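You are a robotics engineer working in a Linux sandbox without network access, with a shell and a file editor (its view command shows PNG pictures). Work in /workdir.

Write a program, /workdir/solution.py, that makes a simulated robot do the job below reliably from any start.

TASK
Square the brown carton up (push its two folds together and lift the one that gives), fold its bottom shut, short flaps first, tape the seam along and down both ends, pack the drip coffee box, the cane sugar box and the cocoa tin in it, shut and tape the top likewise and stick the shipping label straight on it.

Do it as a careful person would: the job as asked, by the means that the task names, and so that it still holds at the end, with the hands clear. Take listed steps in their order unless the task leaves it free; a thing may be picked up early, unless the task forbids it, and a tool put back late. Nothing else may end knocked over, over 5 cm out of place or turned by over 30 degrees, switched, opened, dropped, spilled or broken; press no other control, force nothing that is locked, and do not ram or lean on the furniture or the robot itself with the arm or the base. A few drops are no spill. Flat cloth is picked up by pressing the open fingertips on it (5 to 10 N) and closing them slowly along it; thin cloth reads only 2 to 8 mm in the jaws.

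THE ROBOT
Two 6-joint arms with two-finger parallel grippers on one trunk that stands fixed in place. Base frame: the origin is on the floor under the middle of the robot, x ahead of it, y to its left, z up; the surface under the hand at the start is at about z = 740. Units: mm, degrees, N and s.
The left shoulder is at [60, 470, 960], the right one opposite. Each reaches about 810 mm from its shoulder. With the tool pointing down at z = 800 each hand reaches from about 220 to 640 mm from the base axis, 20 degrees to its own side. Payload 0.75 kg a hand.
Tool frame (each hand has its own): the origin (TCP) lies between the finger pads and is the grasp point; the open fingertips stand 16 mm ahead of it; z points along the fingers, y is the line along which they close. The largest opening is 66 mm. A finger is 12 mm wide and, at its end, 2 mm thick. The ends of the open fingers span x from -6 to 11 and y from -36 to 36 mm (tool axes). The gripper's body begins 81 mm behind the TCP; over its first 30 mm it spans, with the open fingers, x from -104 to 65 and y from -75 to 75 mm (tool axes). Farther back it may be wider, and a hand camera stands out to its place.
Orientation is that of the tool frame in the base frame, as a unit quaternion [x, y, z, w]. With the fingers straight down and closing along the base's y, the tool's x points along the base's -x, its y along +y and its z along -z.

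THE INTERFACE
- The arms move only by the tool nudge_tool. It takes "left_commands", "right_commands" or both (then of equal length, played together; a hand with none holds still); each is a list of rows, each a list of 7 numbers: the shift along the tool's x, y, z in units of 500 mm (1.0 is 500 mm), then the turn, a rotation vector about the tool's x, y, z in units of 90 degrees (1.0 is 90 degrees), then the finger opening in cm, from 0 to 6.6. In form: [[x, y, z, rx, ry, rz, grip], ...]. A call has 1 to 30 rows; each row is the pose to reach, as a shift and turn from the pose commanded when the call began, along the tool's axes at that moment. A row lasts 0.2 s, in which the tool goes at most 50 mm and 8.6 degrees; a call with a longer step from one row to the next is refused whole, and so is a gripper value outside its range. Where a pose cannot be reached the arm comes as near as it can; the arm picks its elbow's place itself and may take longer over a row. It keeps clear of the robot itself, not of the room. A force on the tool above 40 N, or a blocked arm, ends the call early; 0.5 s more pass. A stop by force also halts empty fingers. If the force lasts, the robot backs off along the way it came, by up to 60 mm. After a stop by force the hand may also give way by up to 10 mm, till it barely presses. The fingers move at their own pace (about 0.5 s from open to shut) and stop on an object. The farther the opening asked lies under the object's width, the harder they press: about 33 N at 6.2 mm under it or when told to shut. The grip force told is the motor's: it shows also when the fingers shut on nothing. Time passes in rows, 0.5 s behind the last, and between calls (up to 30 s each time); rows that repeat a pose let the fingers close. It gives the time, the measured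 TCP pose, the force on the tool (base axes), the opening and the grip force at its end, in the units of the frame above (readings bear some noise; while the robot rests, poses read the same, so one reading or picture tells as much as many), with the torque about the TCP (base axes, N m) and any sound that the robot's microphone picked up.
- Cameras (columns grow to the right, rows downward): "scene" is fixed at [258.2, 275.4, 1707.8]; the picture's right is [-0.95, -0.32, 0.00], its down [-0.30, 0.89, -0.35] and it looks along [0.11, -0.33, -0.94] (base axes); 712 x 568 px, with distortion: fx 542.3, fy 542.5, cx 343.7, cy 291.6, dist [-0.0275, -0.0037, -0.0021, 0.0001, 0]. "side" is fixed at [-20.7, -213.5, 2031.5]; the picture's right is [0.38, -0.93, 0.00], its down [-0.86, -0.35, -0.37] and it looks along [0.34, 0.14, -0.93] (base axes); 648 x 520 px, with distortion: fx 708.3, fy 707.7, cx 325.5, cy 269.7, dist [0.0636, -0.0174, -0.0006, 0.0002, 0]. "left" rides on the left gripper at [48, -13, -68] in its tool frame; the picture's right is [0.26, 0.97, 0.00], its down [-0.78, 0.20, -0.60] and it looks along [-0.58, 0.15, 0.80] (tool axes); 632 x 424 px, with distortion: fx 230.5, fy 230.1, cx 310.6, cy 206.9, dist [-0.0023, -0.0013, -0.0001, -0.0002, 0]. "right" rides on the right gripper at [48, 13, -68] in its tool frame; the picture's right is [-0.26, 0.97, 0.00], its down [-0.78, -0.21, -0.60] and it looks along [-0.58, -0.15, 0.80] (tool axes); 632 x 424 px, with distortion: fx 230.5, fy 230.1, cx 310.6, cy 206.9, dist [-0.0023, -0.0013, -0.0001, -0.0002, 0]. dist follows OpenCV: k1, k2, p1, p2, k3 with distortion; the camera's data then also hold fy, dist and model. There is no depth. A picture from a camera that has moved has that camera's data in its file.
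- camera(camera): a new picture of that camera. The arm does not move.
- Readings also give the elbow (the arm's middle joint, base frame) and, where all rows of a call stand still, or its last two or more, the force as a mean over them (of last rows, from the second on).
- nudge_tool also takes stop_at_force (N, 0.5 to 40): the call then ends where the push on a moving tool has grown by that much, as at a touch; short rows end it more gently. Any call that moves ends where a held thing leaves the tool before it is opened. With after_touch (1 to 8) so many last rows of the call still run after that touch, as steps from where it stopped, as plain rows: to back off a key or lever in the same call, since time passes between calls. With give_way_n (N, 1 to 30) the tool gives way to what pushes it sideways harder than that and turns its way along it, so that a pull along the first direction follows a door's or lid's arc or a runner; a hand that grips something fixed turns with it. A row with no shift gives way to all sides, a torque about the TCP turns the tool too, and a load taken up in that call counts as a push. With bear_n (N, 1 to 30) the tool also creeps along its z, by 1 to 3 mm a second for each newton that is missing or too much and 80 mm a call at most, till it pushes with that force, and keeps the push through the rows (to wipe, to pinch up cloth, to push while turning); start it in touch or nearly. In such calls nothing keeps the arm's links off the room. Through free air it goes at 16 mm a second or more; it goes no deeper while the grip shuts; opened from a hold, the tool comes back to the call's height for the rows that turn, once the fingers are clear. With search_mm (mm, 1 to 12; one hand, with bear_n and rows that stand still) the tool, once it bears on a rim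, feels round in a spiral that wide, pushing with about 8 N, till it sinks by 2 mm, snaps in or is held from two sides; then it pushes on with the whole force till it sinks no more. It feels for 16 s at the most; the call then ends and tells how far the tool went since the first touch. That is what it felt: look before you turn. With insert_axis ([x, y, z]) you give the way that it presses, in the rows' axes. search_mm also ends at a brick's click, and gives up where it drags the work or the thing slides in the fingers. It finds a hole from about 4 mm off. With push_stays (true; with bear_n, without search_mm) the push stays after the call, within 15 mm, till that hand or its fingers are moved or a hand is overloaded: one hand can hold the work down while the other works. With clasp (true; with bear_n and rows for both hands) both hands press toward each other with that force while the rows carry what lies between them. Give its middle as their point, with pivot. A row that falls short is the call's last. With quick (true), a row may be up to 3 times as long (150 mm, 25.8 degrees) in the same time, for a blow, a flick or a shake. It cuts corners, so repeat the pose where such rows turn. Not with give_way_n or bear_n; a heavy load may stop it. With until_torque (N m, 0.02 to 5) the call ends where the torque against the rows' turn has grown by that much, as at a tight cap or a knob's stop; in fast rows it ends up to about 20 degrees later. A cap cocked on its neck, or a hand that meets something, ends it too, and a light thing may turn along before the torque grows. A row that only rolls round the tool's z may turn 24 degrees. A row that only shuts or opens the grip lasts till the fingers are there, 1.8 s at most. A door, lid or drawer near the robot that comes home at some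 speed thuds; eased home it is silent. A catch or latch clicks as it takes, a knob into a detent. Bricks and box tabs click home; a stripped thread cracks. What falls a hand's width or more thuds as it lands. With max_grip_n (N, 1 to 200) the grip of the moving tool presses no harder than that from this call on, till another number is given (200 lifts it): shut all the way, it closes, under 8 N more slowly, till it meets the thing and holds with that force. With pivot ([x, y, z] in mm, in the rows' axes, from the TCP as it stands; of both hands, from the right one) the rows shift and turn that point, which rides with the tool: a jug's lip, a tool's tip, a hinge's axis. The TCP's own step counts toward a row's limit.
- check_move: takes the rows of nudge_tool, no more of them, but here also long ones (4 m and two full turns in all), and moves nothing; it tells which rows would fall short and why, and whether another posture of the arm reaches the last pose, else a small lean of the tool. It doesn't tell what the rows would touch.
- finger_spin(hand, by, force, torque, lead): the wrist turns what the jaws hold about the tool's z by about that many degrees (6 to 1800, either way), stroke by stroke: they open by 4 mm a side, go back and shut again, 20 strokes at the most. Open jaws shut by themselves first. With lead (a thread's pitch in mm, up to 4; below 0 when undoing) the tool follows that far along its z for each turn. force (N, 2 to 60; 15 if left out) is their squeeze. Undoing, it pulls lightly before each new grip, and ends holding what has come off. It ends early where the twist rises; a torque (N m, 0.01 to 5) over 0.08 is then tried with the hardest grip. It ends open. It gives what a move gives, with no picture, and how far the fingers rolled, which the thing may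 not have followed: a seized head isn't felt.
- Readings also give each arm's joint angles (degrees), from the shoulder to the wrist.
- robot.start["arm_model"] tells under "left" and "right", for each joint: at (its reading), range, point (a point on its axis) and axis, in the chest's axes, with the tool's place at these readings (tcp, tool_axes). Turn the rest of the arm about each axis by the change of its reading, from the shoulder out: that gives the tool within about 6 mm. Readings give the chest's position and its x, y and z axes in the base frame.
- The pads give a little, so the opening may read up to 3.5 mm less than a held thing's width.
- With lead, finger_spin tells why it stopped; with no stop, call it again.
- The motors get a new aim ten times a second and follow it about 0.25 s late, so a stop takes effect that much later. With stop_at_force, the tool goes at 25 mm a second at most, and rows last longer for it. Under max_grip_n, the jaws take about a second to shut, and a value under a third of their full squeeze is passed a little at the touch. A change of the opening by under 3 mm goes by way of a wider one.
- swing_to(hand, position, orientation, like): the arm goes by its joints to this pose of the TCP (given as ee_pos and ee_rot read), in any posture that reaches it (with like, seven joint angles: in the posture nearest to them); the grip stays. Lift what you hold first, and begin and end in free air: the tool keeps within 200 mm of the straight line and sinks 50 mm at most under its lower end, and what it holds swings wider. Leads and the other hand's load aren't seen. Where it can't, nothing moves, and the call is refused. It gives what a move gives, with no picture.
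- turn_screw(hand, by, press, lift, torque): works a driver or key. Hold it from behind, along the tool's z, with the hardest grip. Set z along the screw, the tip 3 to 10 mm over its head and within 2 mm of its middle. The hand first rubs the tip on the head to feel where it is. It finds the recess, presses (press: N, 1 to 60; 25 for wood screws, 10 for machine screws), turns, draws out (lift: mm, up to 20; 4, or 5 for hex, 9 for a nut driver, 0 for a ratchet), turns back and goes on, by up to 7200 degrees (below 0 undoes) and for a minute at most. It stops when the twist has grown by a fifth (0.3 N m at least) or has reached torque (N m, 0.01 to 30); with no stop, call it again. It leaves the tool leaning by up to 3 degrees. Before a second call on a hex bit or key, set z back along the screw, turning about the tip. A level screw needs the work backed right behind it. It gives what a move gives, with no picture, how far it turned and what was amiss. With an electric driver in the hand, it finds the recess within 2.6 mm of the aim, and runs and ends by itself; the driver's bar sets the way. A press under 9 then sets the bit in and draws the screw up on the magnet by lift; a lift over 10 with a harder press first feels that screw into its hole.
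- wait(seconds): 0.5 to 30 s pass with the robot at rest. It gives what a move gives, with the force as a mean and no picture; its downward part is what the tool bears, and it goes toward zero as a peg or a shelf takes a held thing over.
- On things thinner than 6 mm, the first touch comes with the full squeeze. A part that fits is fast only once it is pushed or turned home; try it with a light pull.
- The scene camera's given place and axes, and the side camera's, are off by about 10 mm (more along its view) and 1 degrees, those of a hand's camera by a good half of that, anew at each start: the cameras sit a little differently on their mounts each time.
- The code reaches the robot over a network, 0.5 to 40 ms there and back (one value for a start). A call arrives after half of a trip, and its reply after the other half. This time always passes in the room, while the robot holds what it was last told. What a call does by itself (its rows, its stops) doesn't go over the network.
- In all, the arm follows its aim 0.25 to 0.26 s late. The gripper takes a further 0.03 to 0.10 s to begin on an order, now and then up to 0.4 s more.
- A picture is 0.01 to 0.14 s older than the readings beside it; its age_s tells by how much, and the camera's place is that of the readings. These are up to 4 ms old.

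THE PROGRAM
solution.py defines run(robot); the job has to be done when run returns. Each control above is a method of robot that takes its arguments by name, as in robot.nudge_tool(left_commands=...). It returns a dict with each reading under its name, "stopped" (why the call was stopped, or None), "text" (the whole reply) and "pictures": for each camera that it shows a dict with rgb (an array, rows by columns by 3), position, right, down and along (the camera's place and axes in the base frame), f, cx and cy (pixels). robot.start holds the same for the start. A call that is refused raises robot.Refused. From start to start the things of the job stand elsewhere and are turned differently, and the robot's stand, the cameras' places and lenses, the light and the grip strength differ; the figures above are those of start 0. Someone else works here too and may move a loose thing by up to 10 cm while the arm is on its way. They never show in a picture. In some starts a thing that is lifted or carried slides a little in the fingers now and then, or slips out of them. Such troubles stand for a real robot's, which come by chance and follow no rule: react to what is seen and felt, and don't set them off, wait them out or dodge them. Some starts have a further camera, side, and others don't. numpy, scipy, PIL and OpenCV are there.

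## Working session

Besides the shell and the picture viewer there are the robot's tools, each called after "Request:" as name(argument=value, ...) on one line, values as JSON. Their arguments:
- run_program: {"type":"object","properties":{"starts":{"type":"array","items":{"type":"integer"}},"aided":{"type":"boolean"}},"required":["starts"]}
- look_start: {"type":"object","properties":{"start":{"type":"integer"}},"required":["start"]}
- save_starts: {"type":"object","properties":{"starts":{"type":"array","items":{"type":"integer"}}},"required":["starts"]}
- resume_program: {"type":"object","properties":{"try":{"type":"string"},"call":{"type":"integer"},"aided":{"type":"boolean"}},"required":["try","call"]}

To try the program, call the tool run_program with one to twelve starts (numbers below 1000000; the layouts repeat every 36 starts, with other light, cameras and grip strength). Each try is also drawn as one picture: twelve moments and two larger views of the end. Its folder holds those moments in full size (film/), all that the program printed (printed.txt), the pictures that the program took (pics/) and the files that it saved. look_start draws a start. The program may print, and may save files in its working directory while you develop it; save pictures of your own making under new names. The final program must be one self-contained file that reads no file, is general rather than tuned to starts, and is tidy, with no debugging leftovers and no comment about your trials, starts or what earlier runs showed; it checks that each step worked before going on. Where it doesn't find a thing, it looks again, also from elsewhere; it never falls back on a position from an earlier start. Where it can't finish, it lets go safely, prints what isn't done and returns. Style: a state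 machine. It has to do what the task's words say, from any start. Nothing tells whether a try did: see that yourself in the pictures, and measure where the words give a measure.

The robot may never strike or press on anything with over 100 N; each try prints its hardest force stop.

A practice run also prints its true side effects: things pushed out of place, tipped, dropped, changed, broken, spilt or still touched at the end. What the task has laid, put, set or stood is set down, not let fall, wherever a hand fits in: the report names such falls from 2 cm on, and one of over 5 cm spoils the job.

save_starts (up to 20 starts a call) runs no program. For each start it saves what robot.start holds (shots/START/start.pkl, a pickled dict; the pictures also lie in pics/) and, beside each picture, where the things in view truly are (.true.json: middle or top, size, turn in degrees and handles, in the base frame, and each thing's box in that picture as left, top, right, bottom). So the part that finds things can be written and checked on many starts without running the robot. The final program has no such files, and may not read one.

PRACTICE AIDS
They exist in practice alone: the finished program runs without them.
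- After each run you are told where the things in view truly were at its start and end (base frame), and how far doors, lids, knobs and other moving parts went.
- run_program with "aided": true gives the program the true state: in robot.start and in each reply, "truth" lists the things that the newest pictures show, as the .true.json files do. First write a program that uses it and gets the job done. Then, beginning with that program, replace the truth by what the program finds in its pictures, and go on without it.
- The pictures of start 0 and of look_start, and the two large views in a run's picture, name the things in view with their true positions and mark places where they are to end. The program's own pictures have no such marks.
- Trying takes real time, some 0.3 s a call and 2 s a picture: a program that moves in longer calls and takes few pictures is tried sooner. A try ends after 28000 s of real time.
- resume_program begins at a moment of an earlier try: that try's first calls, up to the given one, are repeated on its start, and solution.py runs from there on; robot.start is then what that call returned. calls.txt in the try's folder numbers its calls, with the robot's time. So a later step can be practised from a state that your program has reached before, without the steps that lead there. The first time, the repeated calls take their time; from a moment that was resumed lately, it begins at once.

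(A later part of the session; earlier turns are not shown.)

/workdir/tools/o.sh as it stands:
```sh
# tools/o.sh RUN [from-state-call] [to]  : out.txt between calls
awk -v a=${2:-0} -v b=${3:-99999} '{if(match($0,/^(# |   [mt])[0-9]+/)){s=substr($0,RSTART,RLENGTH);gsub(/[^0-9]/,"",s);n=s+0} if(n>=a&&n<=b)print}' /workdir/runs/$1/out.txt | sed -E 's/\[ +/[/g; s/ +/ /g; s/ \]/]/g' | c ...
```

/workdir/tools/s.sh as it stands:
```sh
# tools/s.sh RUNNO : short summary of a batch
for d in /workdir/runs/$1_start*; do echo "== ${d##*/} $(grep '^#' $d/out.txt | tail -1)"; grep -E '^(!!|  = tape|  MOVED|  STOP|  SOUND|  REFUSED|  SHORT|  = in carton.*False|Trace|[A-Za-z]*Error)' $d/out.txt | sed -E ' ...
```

Request:
run_program(starts=[27,32,42,80,49,50,51,52,53,54,55,58], aided=true)

```text
start 27: the program ran to its end; ended at 411 s after 303 calls; force stops 0; side effects: none; picture: runs/073_start27/film.png
truly, at the start (base frame, mm): brown carton middle [394.0, -151.0, 742.0], turned -73.0 degrees; drip coffee box middle [479.0, 223.0, 761.0], turned -63.0 degrees; brown carton inside top [351.0, -164.0, 818.0], turned -73.0 degrees; cane sugar box middle [335.0, 78.0, 755.0], turned -113.0 degrees; cocoa tin middle [438.0, 91.0, 760.0], turned 79.0 degrees; shipping label middle [551.0, 65.0, 815.0], turned -91.0 degrees; brown carton left bottom flap middle [304.0, -147.0, 748.0], turned to 0.0 degrees (shut 90.0, open 0.0); brown carton front bottom flap middle [309.0, -177.0, 742.0], turned to 0.0 degrees (shut 90.0, open 0.0); brown carton left wall middle [385.0, -122.0, 748.0], turned to 2.0 degrees (shut 90.0, open 0.0); brown carton back bottom flap middle [353.0, -320.0, 751.0], turned to 0.0 degrees (shut 90.0, open 0.0); brown carton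 left top flap middle [467.0, -98.0, 748.0], turned to 0.0 degrees (shut 90.0, open 0.0); brown carton back wall middle [438.0, -295.0, 751.0], turned to 178.0 degrees (shut 90.0, open 0.0); brown carton front top flap middle [479.0, -125.0, 742.0], turned to 0.0 degrees (shut 90.0, open 0.0); brown carton back top flap middle [523.0, -269.0, 751.0], turned to 0.0 degrees (shut 90.0, open 0.0); label feeder middle [584.0, 65.0, 777.0], turned -91.0 degrees
truly, at the end (base frame, mm): brown carton middle [329.0, -27.0, 742.0], turned -69.0 degrees; drip coffee box middle [479.0, 223.0, 761.0], turned -63.0 degrees; cane sugar box middle [342.0, 342.0, 755.0], turned 180.0 degrees; cocoa tin middle [469.0, 359.0, 760.0], turned 90.0 degrees; shipping label middle [551.0, 65.0, 815.0], turned -91.0 degrees
truly, parts that move: brown carton left bottom flap turns from 90 (shut) to 0 (open) degrees: 0 at the start, 0 to 0 on the way, 0 at the end; brown carton front bottom flap turns from 90 (shut) to 0 (open) degrees: 0 at the start, 0 to 0.1 on the way, 0.1 at the end; brown carton left wall turns from 90 (shut) to 0 (open) degrees: 2 at the start, 2 to 134.9 on the way, 66 at the end; brown carton back bottom flap turns from 90 (shut) to 0 (open) degrees: 0 at the start, 0 to 0.1 on the way, 0.1 at the end; brown carton left top flap turns from 90 (shut) to 0 (open) degrees: 0 at the start, 0 to 0 on the way, 0 at the end; brown carton back wall turns from 90 (shut) to 0 (open) degrees: 178 at the start, 45.1 to 178 on the way, 114 at the end; brown carton front top flap turns from 90 (shut) to 0 (open) degrees: 0 at the start, 0 to 1.5 on the way, 1.3 at the end; brown carton back top flap turns from 90 (shut) to 0 (open) degrees: 0 at the start, 0 to 7.9 on the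 way, 1.6 at the end
stand_up: the carton has been moved
shut: the left arm has no room for this
check_flaps: the carton was not found
stand_up: the left arm has no room for this
stand_up: the left arm has no room for this
stand_up: the left arm has no room for this
stand_up: the left arm has no room for this
stand_up: the left arm has no room for this
Not done: shutting the bottom, taping the bottom, packing the drip coffee box, packing the cane sugar box, packing the cocoa tin, shutting the top, taping the top, the label

start 32: the program ran to its end; ended at 1011 s after 651 calls; force stops 0; side effects: none; picture: runs/073_start32/film.png
truly, at the start (base frame, mm): drip coffee box middle [345.0, 38.0, 761.0], turned 99.0 degrees; brown carton inside top [427.0, -140.0, 818.0], turned -87.0 degrees; cane sugar box middle [342.0, 154.0, 755.0], turned -18.0 degrees; cocoa tin middle [511.0, 39.0, 760.0], turned -71.0 degrees; shipping label middle [562.0, 153.0, 815.0], turned -80.0 degrees; brown carton back wall middle [479.0, -288.0, 751.0], turned to 178.0 degrees (shut 90.0, open 0.0); brown carton right wall middle [480.0, -318.0, 744.0], turned to 2.0 degrees (shut 90.0, open 0.0); brown carton back bottom flap middle [390.0, -292.0, 751.0], turned to 0.0 degrees (shut 90.0, open 0.0); brown carton right bottom flap middle [395.0, -322.0, 744.0], turned to -0.0 degrees (shut 90.0, open 0.0); brown carton back top flap middle [568.0, -284.0, 751.0], turned to 0.0 degrees (shut 90.0, open 0.0); brown carton right top flap middle [565.0, -314.0, 744.0], turned to -0.0 degrees (shut 90.0, open 0.0); brown carton front bottom flap middle [383.0, -142.0, 742.0], turned to 0.0 degrees (shut 90.0, open 0.0); brown carton left wall middle [470.0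, -108.0, 748.0], turned to 2.0 degrees (shut 90.0, open 0.0); brown carton front top flap middle [560.0, -134.0, 742.0], turned to 0.0 degrees (shut 90.0, open 0.0); brown carton left bottom flap middle [385.0, -112.0, 748.0], turned to 0.0 degrees (shut 90.0, open 0.0); brown carton left top flap middle [555.0, -104.0, 748.0], turned to 0.0 degrees (shut 90.0, open 0.0)
truly, at the end (base frame, mm): brown carton middle [434.0, 29.0, 793.0], turned -51.0 degrees; drip coffee box middle [346.0, 14.0, 768.0], turned 130.0 degrees; brown carton inside top [374.0, -20.0, 748.0], turned -51.0 degrees; cane sugar box middle [343.0, 17.0, 804.0], turned -50.0 degrees; cocoa tin middle [406.0, -62.0, 767.0], turned -130.0 degrees; shipping label middle [405.0, 9.0, 845.0], turned -139.0 degrees
truly, parts that move: brown carton back wall turns from 90 (shut) to 0 (open) degrees: 178 at the start, 45 to 178 on the way, 90.2 at the end; brown carton right wall turns from 90 (shut) to 0 (open) degrees: 2 at the start, 2 to 135 on the way, 89.8 at the end; brown carton back bottom flap turns from 90 (shut) to 0 (open) degrees: 0 at the start, -1.4 to 90.3 on the way, 89.9 at the end; brown carton right bottom flap turns from 90 (shut) to 0 (open) degrees: -0 at the start, -0 to 121.4 on the way, 89.7 at the end; brown carton back top flap turns from 90 (shut) to 0 (open) degrees: 0 at the start, -48.6 to 90.3 on the way, 89.7 at the end; brown carton right top flap turns from 90 (shut) to 0 (open) degrees: -0 at the start, -57 to 114.1 on the way, 90 at the end; brown carton front bottom flap turns from 90 (shut) to 0 (open) degrees: 0 at the start, 0 to 90.3 on the way, 90 at the end; brown carton left wall turns from 90 (shut) to 0 (open) degrees: 2 at the start, 2 to 135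 on the way, 89.8 at the end

start 42: the program ran to its end; ended at 1389 s after 926 calls; force stops 0; side effects: none; picture: runs/073_start42/film.png
truly, at the start (base frame, mm): brown carton middle [363.0, -234.0, 742.0], turned -104.0 degrees; drip coffee box middle [334.0, 21.0, 761.0], turned 70.0 degrees; brown carton inside top [320.0, -223.0, 818.0], turned -104.0 degrees; cane sugar box middle [476.0, -62.0, 755.0], turned 169.0 degrees; cocoa tin middle [331.0, 163.0, 760.0], turned 91.0 degrees; shipping label middle [459.0, 145.0, 815.0], turned -87.0 degrees; label feeder middle [492.0, 147.0, 777.0], turned -87.0 degrees; brown carton back top flap middle [413.0, -401.0, 751.0], turned to 0.0 degrees (shut 90.0, open 0.0); brown carton front top flap middle [450.0, -255.0, 742.0], turned to 0.0 degrees (shut 90.0, open 0.0); brown carton left top flap middle [453.0, -225.0, 748.0], turned to 0.0 degrees (shut 90.0, open 0.0); brown carton back wall middle [327.0, -379.0, 751.0], turned to 178.0 degrees (shut 90.0, open 0.0); brown carton left wall middle [371.0, -205.0, 748.0], turned to 2.0 degrees (shut 90.0, open 0.0); brown carton back bottom flap middle [241.0, -358.0, 751.0], turned to 0.0 degrees (shut 90.0, open 0.0); brown carton front bottom flap middle [277.0, -213.0, 742.0], turned to 0.0 degrees (shut 90.0, open 0.0); brown carton left bottom flap middle [288.0, -184.0, 748.0], turned to 0.0 degrees (shut 90.0, open 0.0); leaflet middle [708.0, -223.0, 873.0], turned -91.0 degrees
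truly, at the end (base frame, mm): brown carton middle [433.0, 7.0, 792.0], turned -53.0 degrees; drip coffee box middle [343.0, -2.0, 768.0], turned -53.0 degrees; brown carton inside top [372.0, -39.0, 748.0], turned -53.0 degrees; cane sugar box middle [345.0, -4.0, 804.0], turned 127.0 degrees; cocoa tin middle [398.0, -78.0, 767.0], turned 43.0 degrees; shipping label middle [399.0, -12.0, 845.0], turned -142.0 degrees
truly, parts that move: brown carton back top flap turns from 90 (shut) to 0 (open) degrees: 0 at the start, -46.9 to 90.3 on the way, 89.5 at the end; brown carton front top flap turns from 90 (shut) to 0 (open) degrees: 0 at the start, -49.4 to 90.3 on the way, 90.3 at the end; brown carton left top flap turns from 90 (shut) to 0 (open) degrees: 0 at the start, -53.9 to 104.3 on the way, 89.9 at the end; brown carton back wall turns from 90 (shut) to 0 (open) degrees: 178 at the start, 45 to 178 on the way, 90.2 at the end; brown carton left wall turns from 90 (shut) to 0 (open) degrees: 2 at the start, 2 to 135 on the way, 89.8 at the end; brown carton back bottom flap turns from 90 (shut) to 0 (open) degrees: 0 at the start, -1.4 to 90.3 on the way, 90 at the end; brown carton front bottom flap turns from 90 (shut) to 0 (open) degrees: 0 at the start, 0 to 90.3 on the way, 90 at the end; brown carton left bottom flap turns from 90 (shut) to 0 (open) degrees: 0 at the start, 0 to 122 on the way, 89.7 at the end
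clear_table: the drip coffee box is not in the fingers
tape: the roller did not find the carton

start 80: the program ran to its end; ended at 1039 s after 656 calls; force stops 0; side effects: none; picture: runs/073_start80/film.png
truly, at the start (base frame, mm): brown carton middle [491.0, -139.0, 742.0], turned -128.0 degrees; drip coffee box middle [390.0, 92.0, 761.0], turned 10.0 degrees; brown carton inside top [456.0, -112.0, 818.0], turned -128.0 degrees; cane sugar box middle [467.0, 304.0, 755.0], turned -113.0 degrees; cocoa tin middle [494.0, 102.0, 760.0], turned -179.0 degrees; shipping label middle [578.0, 125.0, 815.0], turned -105.0 degrees; brown carton back bottom flap middle [329.0, -203.0, 751.0], turned to 0.0 degrees (shut 90.0, open 0.0); brown carton right bottom flap middle [313.0, -229.0, 744.0], turned to -0.0 degrees (shut 90.0, open 0.0); brown carton front bottom flap middle [421.0, -85.0, 742.0], turned to 0.0 degrees (shut 90.0, open 0.0); brown carton left bottom flap middle [442.0, -63.0, 748.0], turned to 0.0 degrees (shut 90.0, open 0.0); brown carton back wall middle [399.0, -257.0, 751.0], turned to 178.0 degrees (shut 90.0, open 0.0); brown carton left wall middle [509.0, -115.0, 748.0], turned to 2.0 degrees (shut 90.0, open 0.0); label feeder middle [610.0, 116.0, 777.0], turned -105.0 degrees; brown carton back top flap middle [469.0, -312.0, 751.0], turned to 0.0 degrees (shut 90.0, open 0.0); brown carton front top flap middle [561.0, -194.0, 742.0], turned to 0.0 degrees (shut 90.0, open 0.0); brown carton left top flap middle [576.0, -168.0, 748.0], turned to 0.0 degrees (shut 90.0, open 0.0)
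truly, at the end (base frame, mm): brown carton middle [432.0, 36.0, 792.0], turned -49.0 degrees; drip coffee box middle [346.0, 19.0, 768.0], turned -49.0 degrees; brown carton inside top [374.0, -14.0, 748.0], turned -49.0 degrees; cane sugar box middle [343.0, 21.0, 804.0], turned 131.0 degrees; cocoa tin middle [411.0, -53.0, 767.0], turned -178.0 degrees; shipping label middle [402.0, 14.0, 845.0], turned -138.0 degrees
truly, parts that move: brown carton back bottom flap turns from 90 (shut) to 0 (open) degrees: 0 at the start, -1.4 to 90.3 on the way, 89.9 at the end; brown carton right bottom flap turns from 90 (shut) to 0 (open) degrees: -0 at the start, -0 to 125.2 on the way, 89.7 at the end; brown carton front bottom flap turns from 90 (shut) to 0 (open) degrees: 0 at the start, 0 to 90.3 on the way, 90 at the end; brown carton left bottom flap turns from 90 (shut) to 0 (open) degrees: 0 at the start, 0 to 119.9 on the way, 89.7 at the end; brown carton back wall turns from 90 (shut) to 0 (open) degrees: 178 at the start, 45 to 178 on the way, 90.1 at the end; brown carton left wall turns from 90 (shut) to 0 (open) degrees: 2 at the start, 2 to 135 on the way, 89.9 at the end; brown carton back top flap turns from 90 (shut) to 0 (open) degrees: 0 at the start, -48.2 to 90.3 on the way, 89.6 at the end; brown carton front top flap turns from 90 (shut) to 0 (open) degrees: 0 at the start, -51.5 to 90.3 on the way, 90.3 at the end

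start 49: the program ran to its end; ended at 1028 s after 659 calls; force stops 0; side effects: none; picture: runs/073_start49/film.png
truly, at the start (base frame, mm): brown carton middle [333.0, -170.0, 742.0], turned -78.0 degrees; drip coffee box middle [555.0, 0.0, 761.0], turned -6.0 degrees; brown carton inside top [289.0, -179.0, 818.0], turned -78.0 degrees; cane sugar box middle [426.0, 87.0, 755.0], turned -82.0 degrees; cocoa tin middle [295.0, 224.0, 760.0], turned -106.0 degrees; shipping label middle [587.0, 174.0, 815.0], turned -84.0 degrees; brown carton left wall middle [327.0, -140.0, 748.0], turned to 2.0 degrees (shut 90.0, open 0.0); brown carton left top flap middle [410.0, -123.0, 748.0], turned to 0.0 degrees (shut 90.0, open 0.0); brown carton front top flap middle [420.0, -151.0, 742.0], turned to 0.0 degrees (shut 90.0, open 0.0); brown carton back wall middle [364.0, -316.0, 751.0], turned to 178.0 degrees (shut 90.0, open 0.0); brown carton back top flap middle [451.0, -298.0, 751.0], turned to 0.0 degrees (shut 90.0, open 0.0); brown carton left bottom flap middle [244.0, -158.0, 748.0], turned to 0.0 degrees (shut 90.0, open 0.0); brown carton front bottom flap middle [246.0, -188.0, 742.0], turned to 0.0 degrees (shut 90.0, open 0.0); brown carton back bottom flap middle [277.0, -335.0, 751.0], turned to 0.0 degrees (shut 90.0, open 0.0); label feeder middle [620.0, 177.0, 777.0], turned -84.0 degrees
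truly, at the end (base frame, mm): brown carton middle [429.0, 40.0, 792.0], turned -48.0 degrees; drip coffee box middle [339.0, 22.0, 768.0], turned -48.0 degrees; brown carton inside top [371.0, -11.0, 748.0], turned -48.0 degrees; cane sugar box middle [338.0, 21.0, 804.0], turned -47.0 degrees; cocoa tin middle [408.0, -50.0, 767.0], turned -83.0 degrees; shipping label middle [403.0, 21.0, 845.0], turned -137.0 degrees
truly, parts that move: brown carton left wall turns from 90 (shut) to 0 (open) degrees: 2 at the start, 2 to 135 on the way, 89.5 at the end; brown carton left top flap turns from 90 (shut) to 0 (open) degrees: 0 at the start, -53.4 to 104.2 on the way, 89.9 at the end; brown carton front top flap turns from 90 (shut) to 0 (open) degrees: 0 at the start, -50.6 to 90.3 on the way, 90.2 at the end; brown carton back wall turns from 90 (shut) to 0 (open) degrees: 178 at the start, 45 to 178 on the way, 90.5 at the end; brown carton back top flap turns from 90 (shut) to 0 (open) degrees: 0 at the start, -46.5 to 90.3 on the way, 89.5 at the end; brown carton left bottom flap turns from 90 (shut) to 0 (open) degrees: 0 at the start, 0 to 123.2 on the way, 89.7 at the end; brown carton front bottom flap turns from 90 (shut) to 0 (open) degrees: 0 at the start, 0 to 90.3 on the way, 90 at the end; brown carton back bottom flap turns from 90 (shut) to 0 (open) degrees: 0 at the start, 0 to 90.3 on the way, 90 at the end

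start 50: the program ran to its end; ended at 1024 s after 666 calls; force stops 0; side effects: none; picture: runs/073_start50/film.png
truly, at the start (base frame, mm): brown carton middle [450.0, -233.0, 742.0], turned -73.0 degrees; drip coffee box middle [377.0, -43.0, 761.0], turned -59.0 degrees; brown carton inside top [407.0, -246.0, 818.0], turned -73.0 degrees; cane sugar box middle [390.0, 131.0, 755.0], turned 124.0 degrees; cocoa tin middle [580.0, -39.0, 760.0], turned 51.0 degrees; shipping label middle [605.0, 122.0, 815.0], turned -55.0 degrees; brown carton back bottom flap middle [409.0, -403.0, 751.0], turned to 0.0 degrees (shut 90.0, open 0.0); brown carton back wall middle [494.0, -377.0, 751.0], turned to 178.0 degrees (shut 90.0, open 0.0); brown carton front bottom flap middle [365.0, -259.0, 742.0], turned to 0.0 degrees (shut 90.0, open 0.0); brown carton left bottom flap middle [360.0, -229.0, 748.0], turned to 0.0 degrees (shut 90.0, open 0.0); brown carton left wall middle [441.0, -205.0, 748.0], turned to 2.0 degrees (shut 90.0, open 0.0); brown carton right bottom flap middle [421.0, -430.0, 744.0], turned to -0.0 degrees (shut 90.0, open 0.0); brown carton right wall middle [503.0, -406.0, 744.0], turned to 2.0 degrees (shut 90.0, open 0.0); brown carton back top flap middle [579.0, -351.0, 751.0], turned to 0.0 degrees (shut 90.0, open 0.0); brown carton front top flap middle [535.0, -207.0, 742.0], turned to 0.0 degrees (shut 90.0, open 0.0); brown carton left top flap middle [522.0, -180.0, 748.0], turned to 0.0 degrees (shut 90.0, open 0.0)
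truly, at the end (base frame, mm): brown carton middle [446.0, 33.0, 792.0], turned -50.0 degrees; drip coffee box middle [359.0, 14.0, 768.0], turned -49.0 degrees; brown carton inside top [387.0, -17.0, 748.0], turned -50.0 degrees; cane sugar box middle [360.0, 19.0, 804.0], turned 129.0 degrees; cocoa tin middle [420.0, -56.0, 767.0], turned 69.0 degrees; shipping label middle [414.0, 13.0, 845.0], turned -139.0 degrees
truly, parts that move: brown carton back bottom flap turns from 90 (shut) to 0 (open) degrees: 0 at the start, -1.2 to 90.3 on the way, 89.9 at the end; brown carton back wall turns from 90 (shut) to 0 (open) degrees: 178 at the start, 45 to 178 on the way, 90.1 at the end; brown carton front bottom flap turns from 90 (shut) to 0 (open) degrees: 0 at the start, 0 to 90.3 on the way, 90 at the end; brown carton left bottom flap turns from 90 (shut) to 0 (open) degrees: 0 at the start, 0 to 124.2 on the way, 89.7 at the end; brown carton left wall turns from 90 (shut) to 0 (open) degrees: 2 at the start, 2 to 135 on the way, 89.9 at the end; brown carton right bottom flap turns from 90 (shut) to 0 (open) degrees: -0 at the start, -0 to 104.1 on the way, 89.8 at the end; brown carton right wall turns from 90 (shut) to 0 (open) degrees: 2 at the start, 2 to 135 on the way, 89.9 at the end; brown carton back top flap turns from 90 (shut) to 0 (open) degrees: 0 at the start, -46.5 to 90.3 on the way, 89.6 at the end

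start 51: the program ran to its end; ended at 991 s after 643 calls; force stops 0; side effects: none; picture: runs/073_start51/film.png
truly, at the start (base frame, mm): brown carton middle [396.0, -129.0, 742.0], turned -100.0 degrees; drip coffee box middle [366.0, 59.0, 761.0], turned 2.0 degrees; brown carton inside top [352.0, -121.0, 818.0], turned -100.0 degrees; cane sugar box middle [340.0, 168.0, 755.0], turned 32.0 degrees; cocoa tin middle [469.0, 174.0, 760.0], turned 54.0 degrees; shipping label middle [581.0, 146.0, 815.0], turned -125.0 degrees; brown carton back wall middle [371.0, -277.0, 751.0], turned to 178.0 degrees (shut 90.0, open 0.0); brown carton back top flap middle [459.0, -292.0, 751.0], turned to 0.0 degrees (shut 90.0, open 0.0); brown carton back bottom flap middle [283.0, -262.0, 751.0], turned to 0.0 degrees (shut 90.0, open 0.0); brown carton left wall middle [401.0, -99.0, 748.0], turned to 2.0 degrees (shut 90.0, open 0.0); brown carton front top flap middle [484.0, -144.0, 742.0], turned to 0.0 degrees (shut 90.0, open 0.0); brown carton front bottom flap middle [309.0, -114.0, 742.0], turned to 0.0 degrees (shut 90.0, open 0.0); brown carton left top flap middle [485.0, -113.0, 748.0], turned to 0.0 degrees (shut 90.0, open 0.0); brown carton left bottom flap middle [318.0, -85.0, 748.0], turned to 0.0 degrees (shut 90.0, open 0.0); leaflet middle [727.0, -208.0, 873.0], turned -90.0 degrees; label feeder middle [608.0, 127.0, 777.0], turned -125.0 degrees
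truly, at the end (base frame, mm): brown carton middle [436.0, 27.0, 792.0], turned -51.0 degrees; drip coffee box middle [350.0, 14.0, 768.0], turned -51.0 degrees; brown carton inside top [376.0, -21.0, 748.0], turned -51.0 degrees; cane sugar box middle [349.0, 17.0, 804.0], turned -51.0 degrees; cocoa tin middle [411.0, -60.0, 767.0], turned 48.0 degrees; shipping label middle [407.0, 9.0, 845.0], turned -140.0 degrees
truly, parts that move: brown carton back wall turns from 90 (shut) to 0 (open) degrees: 178 at the start, 45 to 178 on the way, 90.3 at the end; brown carton back top flap turns from 90 (shut) to 0 (open) degrees: 0 at the start, -48.5 to 90.3 on the way, 89.7 at the end; brown carton back bottom flap turns from 90 (shut) to 0 (open) degrees: 0 at the start, 0 to 90.3 on the way, 89.9 at the end; brown carton left wall turns from 90 (shut) to 0 (open) degrees: 2 at the start, 2 to 135 on the way, 89.7 at the end; brown carton front top flap turns from 90 (shut) to 0 (open) degrees: 0 at the start, -54.2 to 90.3 on the way, 90.2 at the end; brown carton front bottom flap turns from 90 (shut) to 0 (open) degrees: 0 at the start, 0 to 90.3 on the way, 90 at the end; brown carton left top flap turns from 90 (shut) to 0 (open) degrees: 0 at the start, -51.6 to 104.3 on the way, 89.9 at the end; brown carton left bottom flap turns from 90 (shut) to 0 (open) degrees: 0 at the start, 0 to 123.4 on the way, 89.7 at the end

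start 52: the program ran to its end; ended at 1066 s after 680 calls; force stops 0; side effects: none; picture: runs/073_start52/film.png
truly, at the start (base frame, mm): brown carton middle [413.0, -185.0, 742.0], turned -84.0 degrees; drip coffee box middle [323.0, 15.0, 761.0], turned -70.0 degrees; brown carton inside top [369.0, -190.0, 818.0], turned -84.0 degrees; cane sugar box middle [351.0, 242.0, 755.0], turned -77.0 degrees; cocoa tin middle [464.0, 45.0, 760.0], turned 93.0 degrees; shipping label middle [571.0, 64.0, 815.0], turned -58.0 degrees; brown carton left bottom flap middle [326.0, -164.0, 748.0], turned to 0.0 degrees (shut 90.0, open 0.0); brown carton left wall middle [410.0, -155.0, 748.0], turned to 2.0 degrees (shut 90.0, open 0.0); brown carton front bottom flap middle [325.0, -195.0, 742.0], turned to 0.0 degrees (shut 90.0, open 0.0); brown carton back bottom flap middle [341.0, -344.0, 751.0], turned to 0.0 degrees (shut 90.0, open 0.0); brown carton back wall middle [429.0, -334.0, 751.0], turned to 178.0 degrees (shut 90.0, open 0.0); brown carton left top flap middle [495.0, -146.0, 748.0], turned to 0.0 degrees (shut 90.0, open 0.0); brown carton front top flap middle [502.0, -176.0, 742.0], turned to 0.0 degrees (shut 90.0, open 0.0); brown carton right bottom flap middle [348.0, -373.0, 744.0], turned to -0.0 degrees (shut 90.0, open 0.0); brown carton right wall middle [432.0, -364.0, 744.0], turned to 2.0 degrees (shut 90.0, open 0.0); brown carton back top flap middle [518.0, -325.0, 751.0], turned to 0.0 degrees (shut 90.0, open 0.0)
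truly, at the end (base frame, mm): brown carton middle [440.0, -60.0, 792.0], turned -57.0 degrees; drip coffee box middle [350.0, -65.0, 768.0], turned -56.0 degrees; brown carton inside top [376.0, -102.0, 748.0], turned -57.0 degrees; cane sugar box middle [338.0, 359.0, 755.0], turned 1.0 degrees; cocoa tin middle [404.0, -145.0, 767.0], turned 100.0 degrees; shipping label middle [407.0, -77.0, 845.0], turned -146.0 degrees
truly, parts that move: brown carton left bottom flap turns from 90 (shut) to 0 (open) degrees: 0 at the start, 0 to 123.6 on the way, 89.7 at the end; brown carton left wall turns from 90 (shut) to 0 (open) degrees: 2 at the start, 2 to 135 on the way, 89.9 at the end; brown carton front bottom flap turns from 90 (shut) to 0 (open) degrees: 0 at the start, 0 to 90.3 on the way, 89.9 at the end; brown carton back bottom flap turns from 90 (shut) to 0 (open) degrees: 0 at the start, -1.3 to 90.3 on the way, 89.9 at the end; brown carton back wall turns from 90 (shut) to 0 (open) degrees: 178 at the start, 45 to 178 on the way, 90.1 at the end; brown carton left top flap turns from 90 (shut) to 0 (open) degrees: 0 at the start, -52.4 to 116 on the way, 90 at the end; brown carton front top flap turns from 90 (shut) to 0 (open) degrees: 0 at the start, -51.2 to 90.3 on the way, 90.3 at the end; brown carton right bottom flap turns from 90 (shut) to 0 (open) degrees: -0 at the start, -0 to 111.2 on the way, 89.7 at the end
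pack: stopped in row 7 (left hand): the held thing left the tool; the commanded pose is now the measured one

start 53: the program ran to its end; ended at 1083 s after 695 calls; force stops 0; side effects: none; picture: runs/073_start53/film.png
truly, at the start (base frame, mm): brown carton middle [459.0, -155.0, 742.0], turned -106.0 degrees; drip coffee box middle [327.0, 72.0, 761.0], turned -5.0 degrees; brown carton inside top [416.0, -143.0, 818.0], turned -106.0 degrees; cane sugar box middle [379.0, 243.0, 755.0], turned 175.0 degrees; cocoa tin middle [442.0, 165.0, 760.0], turned -7.0 degrees; shipping label middle [551.0, 139.0, 815.0], turned -111.0 degrees; label feeder middle [581.0, 127.0, 777.0], turned -111.0 degrees; brown carton left bottom flap middle [386.0, -103.0, 748.0], turned to 0.0 degrees (shut 90.0, open 0.0); brown carton left wall middle [468.0, -126.0, 748.0], turned to 2.0 degrees (shut 90.0, open 0.0); brown carton front bottom flap middle [374.0, -131.0, 742.0], turned to 0.0 degrees (shut 90.0, open 0.0); brown carton back bottom flap middle [332.0, -274.0, 751.0], turned to 0.0 degrees (shut 90.0, open 0.0); brown carton right bottom flap middle [327.0, -304.0, 744.0], turned to -0.0 degrees (shut 90.0, open 0.0); brown carton left top flap middle [549.0, -150.0, 748.0], turned to 0.0 degrees (shut 90.0, open 0.0); brown carton back wall middle [417.0, -299.0, 751.0], turned to 178.0 degrees (shut 90.0, open 0.0); brown carton front top flap middle [544.0, -180.0, 742.0], turned to 0.0 degrees (shut 90.0, open 0.0); scrap tray middle [423.0, 505.0, 754.0], turned -90.0 degrees
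truly, at the end (base frame, mm): brown carton middle [438.0, 32.0, 792.0], turned -51.0 degrees; drip coffee box middle [351.0, 14.0, 768.0], turned -51.0 degrees; brown carton inside top [379.0, -17.0, 748.0], turned -51.0 degrees; cane sugar box middle [347.0, 18.0, 804.0], turned 129.0 degrees; cocoa tin middle [413.0, -58.0, 767.0], turned -6.0 degrees; shipping label middle [410.0, 9.0, 845.0], turned -140.0 degrees
truly, parts that move: brown carton left bottom flap turns from 90 (shut) to 0 (open) degrees: 0 at the start, 0 to 124 on the way, 89.7 at the end; brown carton left wall turns from 90 (shut) to 0 (open) degrees: 2 at the start, 2 to 135 on the way, 89.9 at the end; brown carton front bottom flap turns from 90 (shut) to 0 (open) degrees: 0 at the start, 0 to 90.3 on the way, 90 at the end; brown carton back bottom flap turns from 90 (shut) to 0 (open) degrees: 0 at the start, -0.8 to 90.3 on the way, 90 at the end; brown carton right bottom flap turns from 90 (shut) to 0 (open) degrees: -0 at the start, -0 to 106.1 on the way, 89.7 at the end; brown carton left top flap turns from 90 (shut) to 0 (open) degrees: 0 at the start, -52.4 to 104.3 on the way, 90 at the end; brown carton back wall turns from 90 (shut) to 0 (open) degrees: 178 at the start, 45 to 178 on the way, 90.1 at the end; brown carton front top flap turns from 90 (shut) to 0 (open) degrees: 0 at the start, -50.2 to 90.3 on the way, 90.3 at the end
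tape: stopped in row 12 (right hand): the held thing left the tool; the commanded pose is now the measured one

start 54: the program ran to its end; ended at 1060 s after 694 calls; force stops 0; side effects: none; picture: runs/073_start54/film.png
truly, at the start (base frame, mm): drip coffee box middle [349.0, 1.0, 761.0], turned -75.0 degrees; brown carton inside top [411.0, -207.0, 818.0], turned -107.0 degrees; cane sugar box middle [357.0, 162.0, 755.0], turned 33.0 degrees; cocoa tin middle [447.0, -31.0, 760.0], turned -6.0 degrees; shipping label middle [461.0, 92.0, 815.0], turned -90.0 degrees; brown carton back wall middle [408.0, -363.0, 751.0], turned to 178.0 degrees (shut 90.0, open 0.0); brown carton back bottom flap middle [323.0, -337.0, 751.0], turned to 0.0 degrees (shut 90.0, open 0.0); brown carton right bottom flap middle [318.0, -367.0, 744.0], turned to -0.0 degrees (shut 90.0, open 0.0); brown carton back top flap middle [493.0, -390.0, 751.0], turned to 0.0 degrees (shut 90.0, open 0.0); brown carton left wall middle [462.0, -191.0, 748.0], turned to 2.0 degrees (shut 90.0, open 0.0); brown carton front bottom flap middle [368.0, -194.0, 742.0], turned to 0.0 degrees (shut 90.0, open 0.0); brown carton left bottom flap middle [381.0, -166.0, 748.0], turned to 0.0 degrees (shut 90.0, open 0.0); brown carton front top flap middle [538.0, -247.0, 742.0], turned to 0.0 degrees (shut 90.0, open 0.0); label feeder middle [494.0, 92.0, 777.0], turned -90.0 degrees; brown carton left top flap middle [543.0, -217.0, 748.0], turned to 0.0 degrees (shut 90.0, open 0.0); leaflet middle [729.0, -309.0, 873.0], turned -100.0 degrees
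truly, at the end (base frame, mm): brown carton middle [409.0, -2.0, 792.0], turned -56.0 degrees; drip coffee box middle [322.0, -12.0, 768.0], turned -56.0 degrees; brown carton inside top [346.0, -45.0, 748.0], turned -56.0 degrees; cane sugar box middle [321.0, -10.0, 804.0], turned -55.0 degrees; cocoa tin middle [375.0, -92.0, 767.0], turned 5.0 degrees; shipping label middle [374.0, -23.0, 845.0], turned -145.0 degrees
truly, parts that move: brown carton back wall turns from 90 (shut) to 0 (open) degrees: 178 at the start, 45 to 178 on the way, 90.1 at the end; brown carton back bottom flap turns from 90 (shut) to 0 (open) degrees: 0 at the start, -1.4 to 90.3 on the way, 90 at the end; brown carton right bottom flap turns from 90 (shut) to 0 (open) degrees: -0 at the start, -0 to 111.1 on the way, 89.7 at the end; brown carton back top flap turns from 90 (shut) to 0 (open) degrees: 0 at the start, -47.1 to 90.3 on the way, 89.7 at the end; brown carton left wall turns from 90 (shut) to 0 (open) degrees: 2 at the start, 2 to 135 on the way, 89.9 at the end; brown carton front bottom flap turns from 90 (shut) to 0 (open) degrees: 0 at the start, 0 to 90.3 on the way, 90 at the end; brown carton left bottom flap turns from 90 (shut) to 0 (open) degrees: 0 at the start, 0 to 123.4 on the way, 89.7 at the end; brown carton front top flap turns from 90 (shut) to 0 (open) degrees: 0 at the start, -47.9 to 90.3 on the way, 90.3 at the end
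stand_up: the carton has been moved

start 55: the program ran to its end; ended at 1041 s after 675 calls; force stops 0; side effects: none; picture: runs/073_start55/film.png
truly, at the start (base frame, mm): brown carton middle [425.0, -72.0, 742.0], turned -88.0 degrees; drip coffee box middle [568.0, 156.0, 761.0], turned -101.0 degrees; brown carton inside top [380.0, -73.0, 818.0], turned -88.0 degrees; cane sugar box middle [353.0, 206.0, 755.0], turned -64.0 degrees; cocoa tin middle [455.0, 178.0, 760.0], turned 60.0 degrees; shipping label middle [523.0, 297.0, 815.0], turned -81.0 degrees; label feeder middle [556.0, 302.0, 777.0], turned -81.0 degrees; brown carton left bottom flap middle [339.0, -44.0, 748.0], turned to 0.0 degrees (shut 90.0, open 0.0); brown carton front bottom flap middle [336.0, -75.0, 742.0], turned to 0.0 degrees (shut 90.0, open 0.0); brown carton left wall middle [423.0, -41.0, 748.0], turned to 2.0 degrees (shut 90.0, open 0.0); brown carton back bottom flap middle [341.0, -224.0, 751.0], turned to 0.0 degrees (shut 90.0, open 0.0); brown carton right bottom flap middle [346.0, -254.0, 744.0], turned to -0.0 degrees (shut 90.0, open 0.0); brown carton back wall middle [430.0, -221.0, 751.0], turned to 178.0 degrees (shut 90.0, open 0.0); brown carton left top flap middle [508.0, -39.0, 748.0], turned to 0.0 degrees (shut 90.0, open 0.0); scrap tray middle [423.0, 605.0, 754.0], turned -90.0 degrees; brown carton front top flap middle [513.0, -68.0, 742.0], turned to 0.0 degrees (shut 90.0, open 0.0)
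truly, at the end (base frame, mm): brown carton middle [436.0, 30.0, 792.0], turned -50.0 degrees; drip coffee box middle [348.0, 12.0, 768.0], turned 130.0 degrees; brown carton inside top [377.0, -20.0, 748.0], turned -50.0 degrees; cane sugar box middle [348.0, 13.0, 804.0], turned -50.0 degrees; cocoa tin middle [408.0, -62.0, 767.0], turned -44.0 degrees; shipping label middle [407.0, 6.0, 845.0], turned -140.0 degrees
truly, parts that move: brown carton left bottom flap turns from 90 (shut) to 0 (open) degrees: 0 at the start, 0 to 124.2 on the way, 89.7 at the end; brown carton front bottom flap turns from 90 (shut) to 0 (open) degrees: 0 at the start, 0 to 90.3 on the way, 90 at the end; brown carton left wall turns from 90 (shut) to 0 (open) degrees: 2 at the start, 2 to 135 on the way, 89.9 at the end; brown carton back bottom flap turns from 90 (shut) to 0 (open) degrees: 0 at the start, -0.6 to 90.3 on the way, 90 at the end; brown carton right bottom flap turns from 90 (shut) to 0 (open) degrees: -0 at the start, -0 to 110.2 on the way, 89.7 at the end; brown carton back wall turns from 90 (shut) to 0 (open) degrees: 178 at the start, 45 to 178 on the way, 90.1 at the end; brown carton left top flap turns from 90 (shut) to 0 (open) degrees: 0 at the start, -53.6 to 104.3 on the way, 90 at the end; brown carton front top flap turns from 90 (shut) to 0 (open) degrees: 0 at the start, -47.7 to 90.3 on the way, 90.3 at the end
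stand_up: the carton has been moved
pack: the cocoa tin is not in the fingers

start 58: the program ran to its end; ended at 1024 s after 649 calls; force stops 0; side effects: none; picture: runs/073_start58/film.png
truly, at the start (base frame, mm): brown carton middle [495.0, -105.0, 742.0], turned -92.0 degrees; drip coffee box middle [414.0, 121.0, 761.0], turned -94.0 degrees; brown carton inside top [450.0, -104.0, 818.0], turned -92.0 degrees; cane sugar box middle [408.0, 286.0, 755.0], turned 96.0 degrees; cocoa tin middle [523.0, 109.0, 760.0], turned -174.0 degrees; shipping label middle [597.0, 265.0, 815.0], turned -121.0 degrees; brown carton left bottom flap middle [411.0, -73.0, 748.0], turned to 0.0 degrees (shut 90.0, open 0.0); brown carton front bottom flap middle [406.0, -103.0, 742.0], turned to 0.0 degrees (shut 90.0, open 0.0); brown carton left wall middle [495.0, -75.0, 748.0], turned to 2.0 degrees (shut 90.0, open 0.0); brown carton back bottom flap middle [402.0, -253.0, 751.0], turned to 0.0 degrees (shut 90.0, open 0.0); brown carton right bottom flap middle [405.0, -283.0, 744.0], turned to -0.0 degrees (shut 90.0, open 0.0); brown carton back wall middle [491.0, -255.0, 751.0], turned to 178.0 degrees (shut 90.0, open 0.0); brown carton left top flap middle [580.0, -78.0, 748.0], turned to 0.0 degrees (shut 90.0, open 0.0); brown carton right wall middle [490.0, -286.0, 744.0], turned to 2.0 degrees (shut 90.0, open 0.0); label feeder middle [626.0, 248.0, 777.0], turned -121.0 degrees; brown carton front top flap middle [583.0, -108.0, 742.0], turned to 0.0 degrees (shut 90.0, open 0.0)
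truly, at the end (base frame, mm): brown carton middle [441.0, 36.0, 792.0], turned -50.0 degrees; drip coffee box middle [356.0, 19.0, 768.0], turned 131.0 degrees; brown carton inside top [382.0, -13.0, 748.0], turned -50.0 degrees; cane sugar box middle [350.0, 21.0, 804.0], turned 130.0 degrees; cocoa tin middle [416.0, -53.0, 767.0], turned 179.0 degrees; shipping label middle [406.0, 11.0, 845.0], turned -140.0 degrees
truly, parts that move: brown carton left bottom flap turns from 90 (shut) to 0 (open) degrees: 0 at the start, 0 to 126.3 on the way, 89.7 at the end; brown carton front bottom flap turns from 90 (shut) to 0 (open) degrees: 0 at the start, 0 to 90.3 on the way, 90 at the end; brown carton left wall turns from 90 (shut) to 0 (open) degrees: 2 at the start, 2 to 135 on the way, 89.9 at the end; brown carton back bottom flap turns from 90 (shut) to 0 (open) degrees: 0 at the start, -1 to 90.3 on the way, 89.9 at the end; brown carton right bottom flap turns from 90 (shut) to 0 (open) degrees: -0 at the start, -0 to 105.9 on the way, 89.7 at the end; brown carton back wall turns from 90 (shut) to 0 (open) degrees: 178 at the start, 45 to 178 on the way, 90.1 at the end; brown carton left top flap turns from 90 (shut) to 0 (open) degrees: 0 at the start, -52.7 to 104.3 on the way, 90 at the end; brown carton right wall turns from 90 (shut) to 0 (open) degrees: 2 at the start, 2 to 135 on the way, 89.9 at the end
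tape: stopped in row 19 (right hand): the held thing left the tool; the commanded pose is now the measured one
tape: stopped in row 17 (right hand): the held thing left the tool; the commanded pose is now the measured one
```

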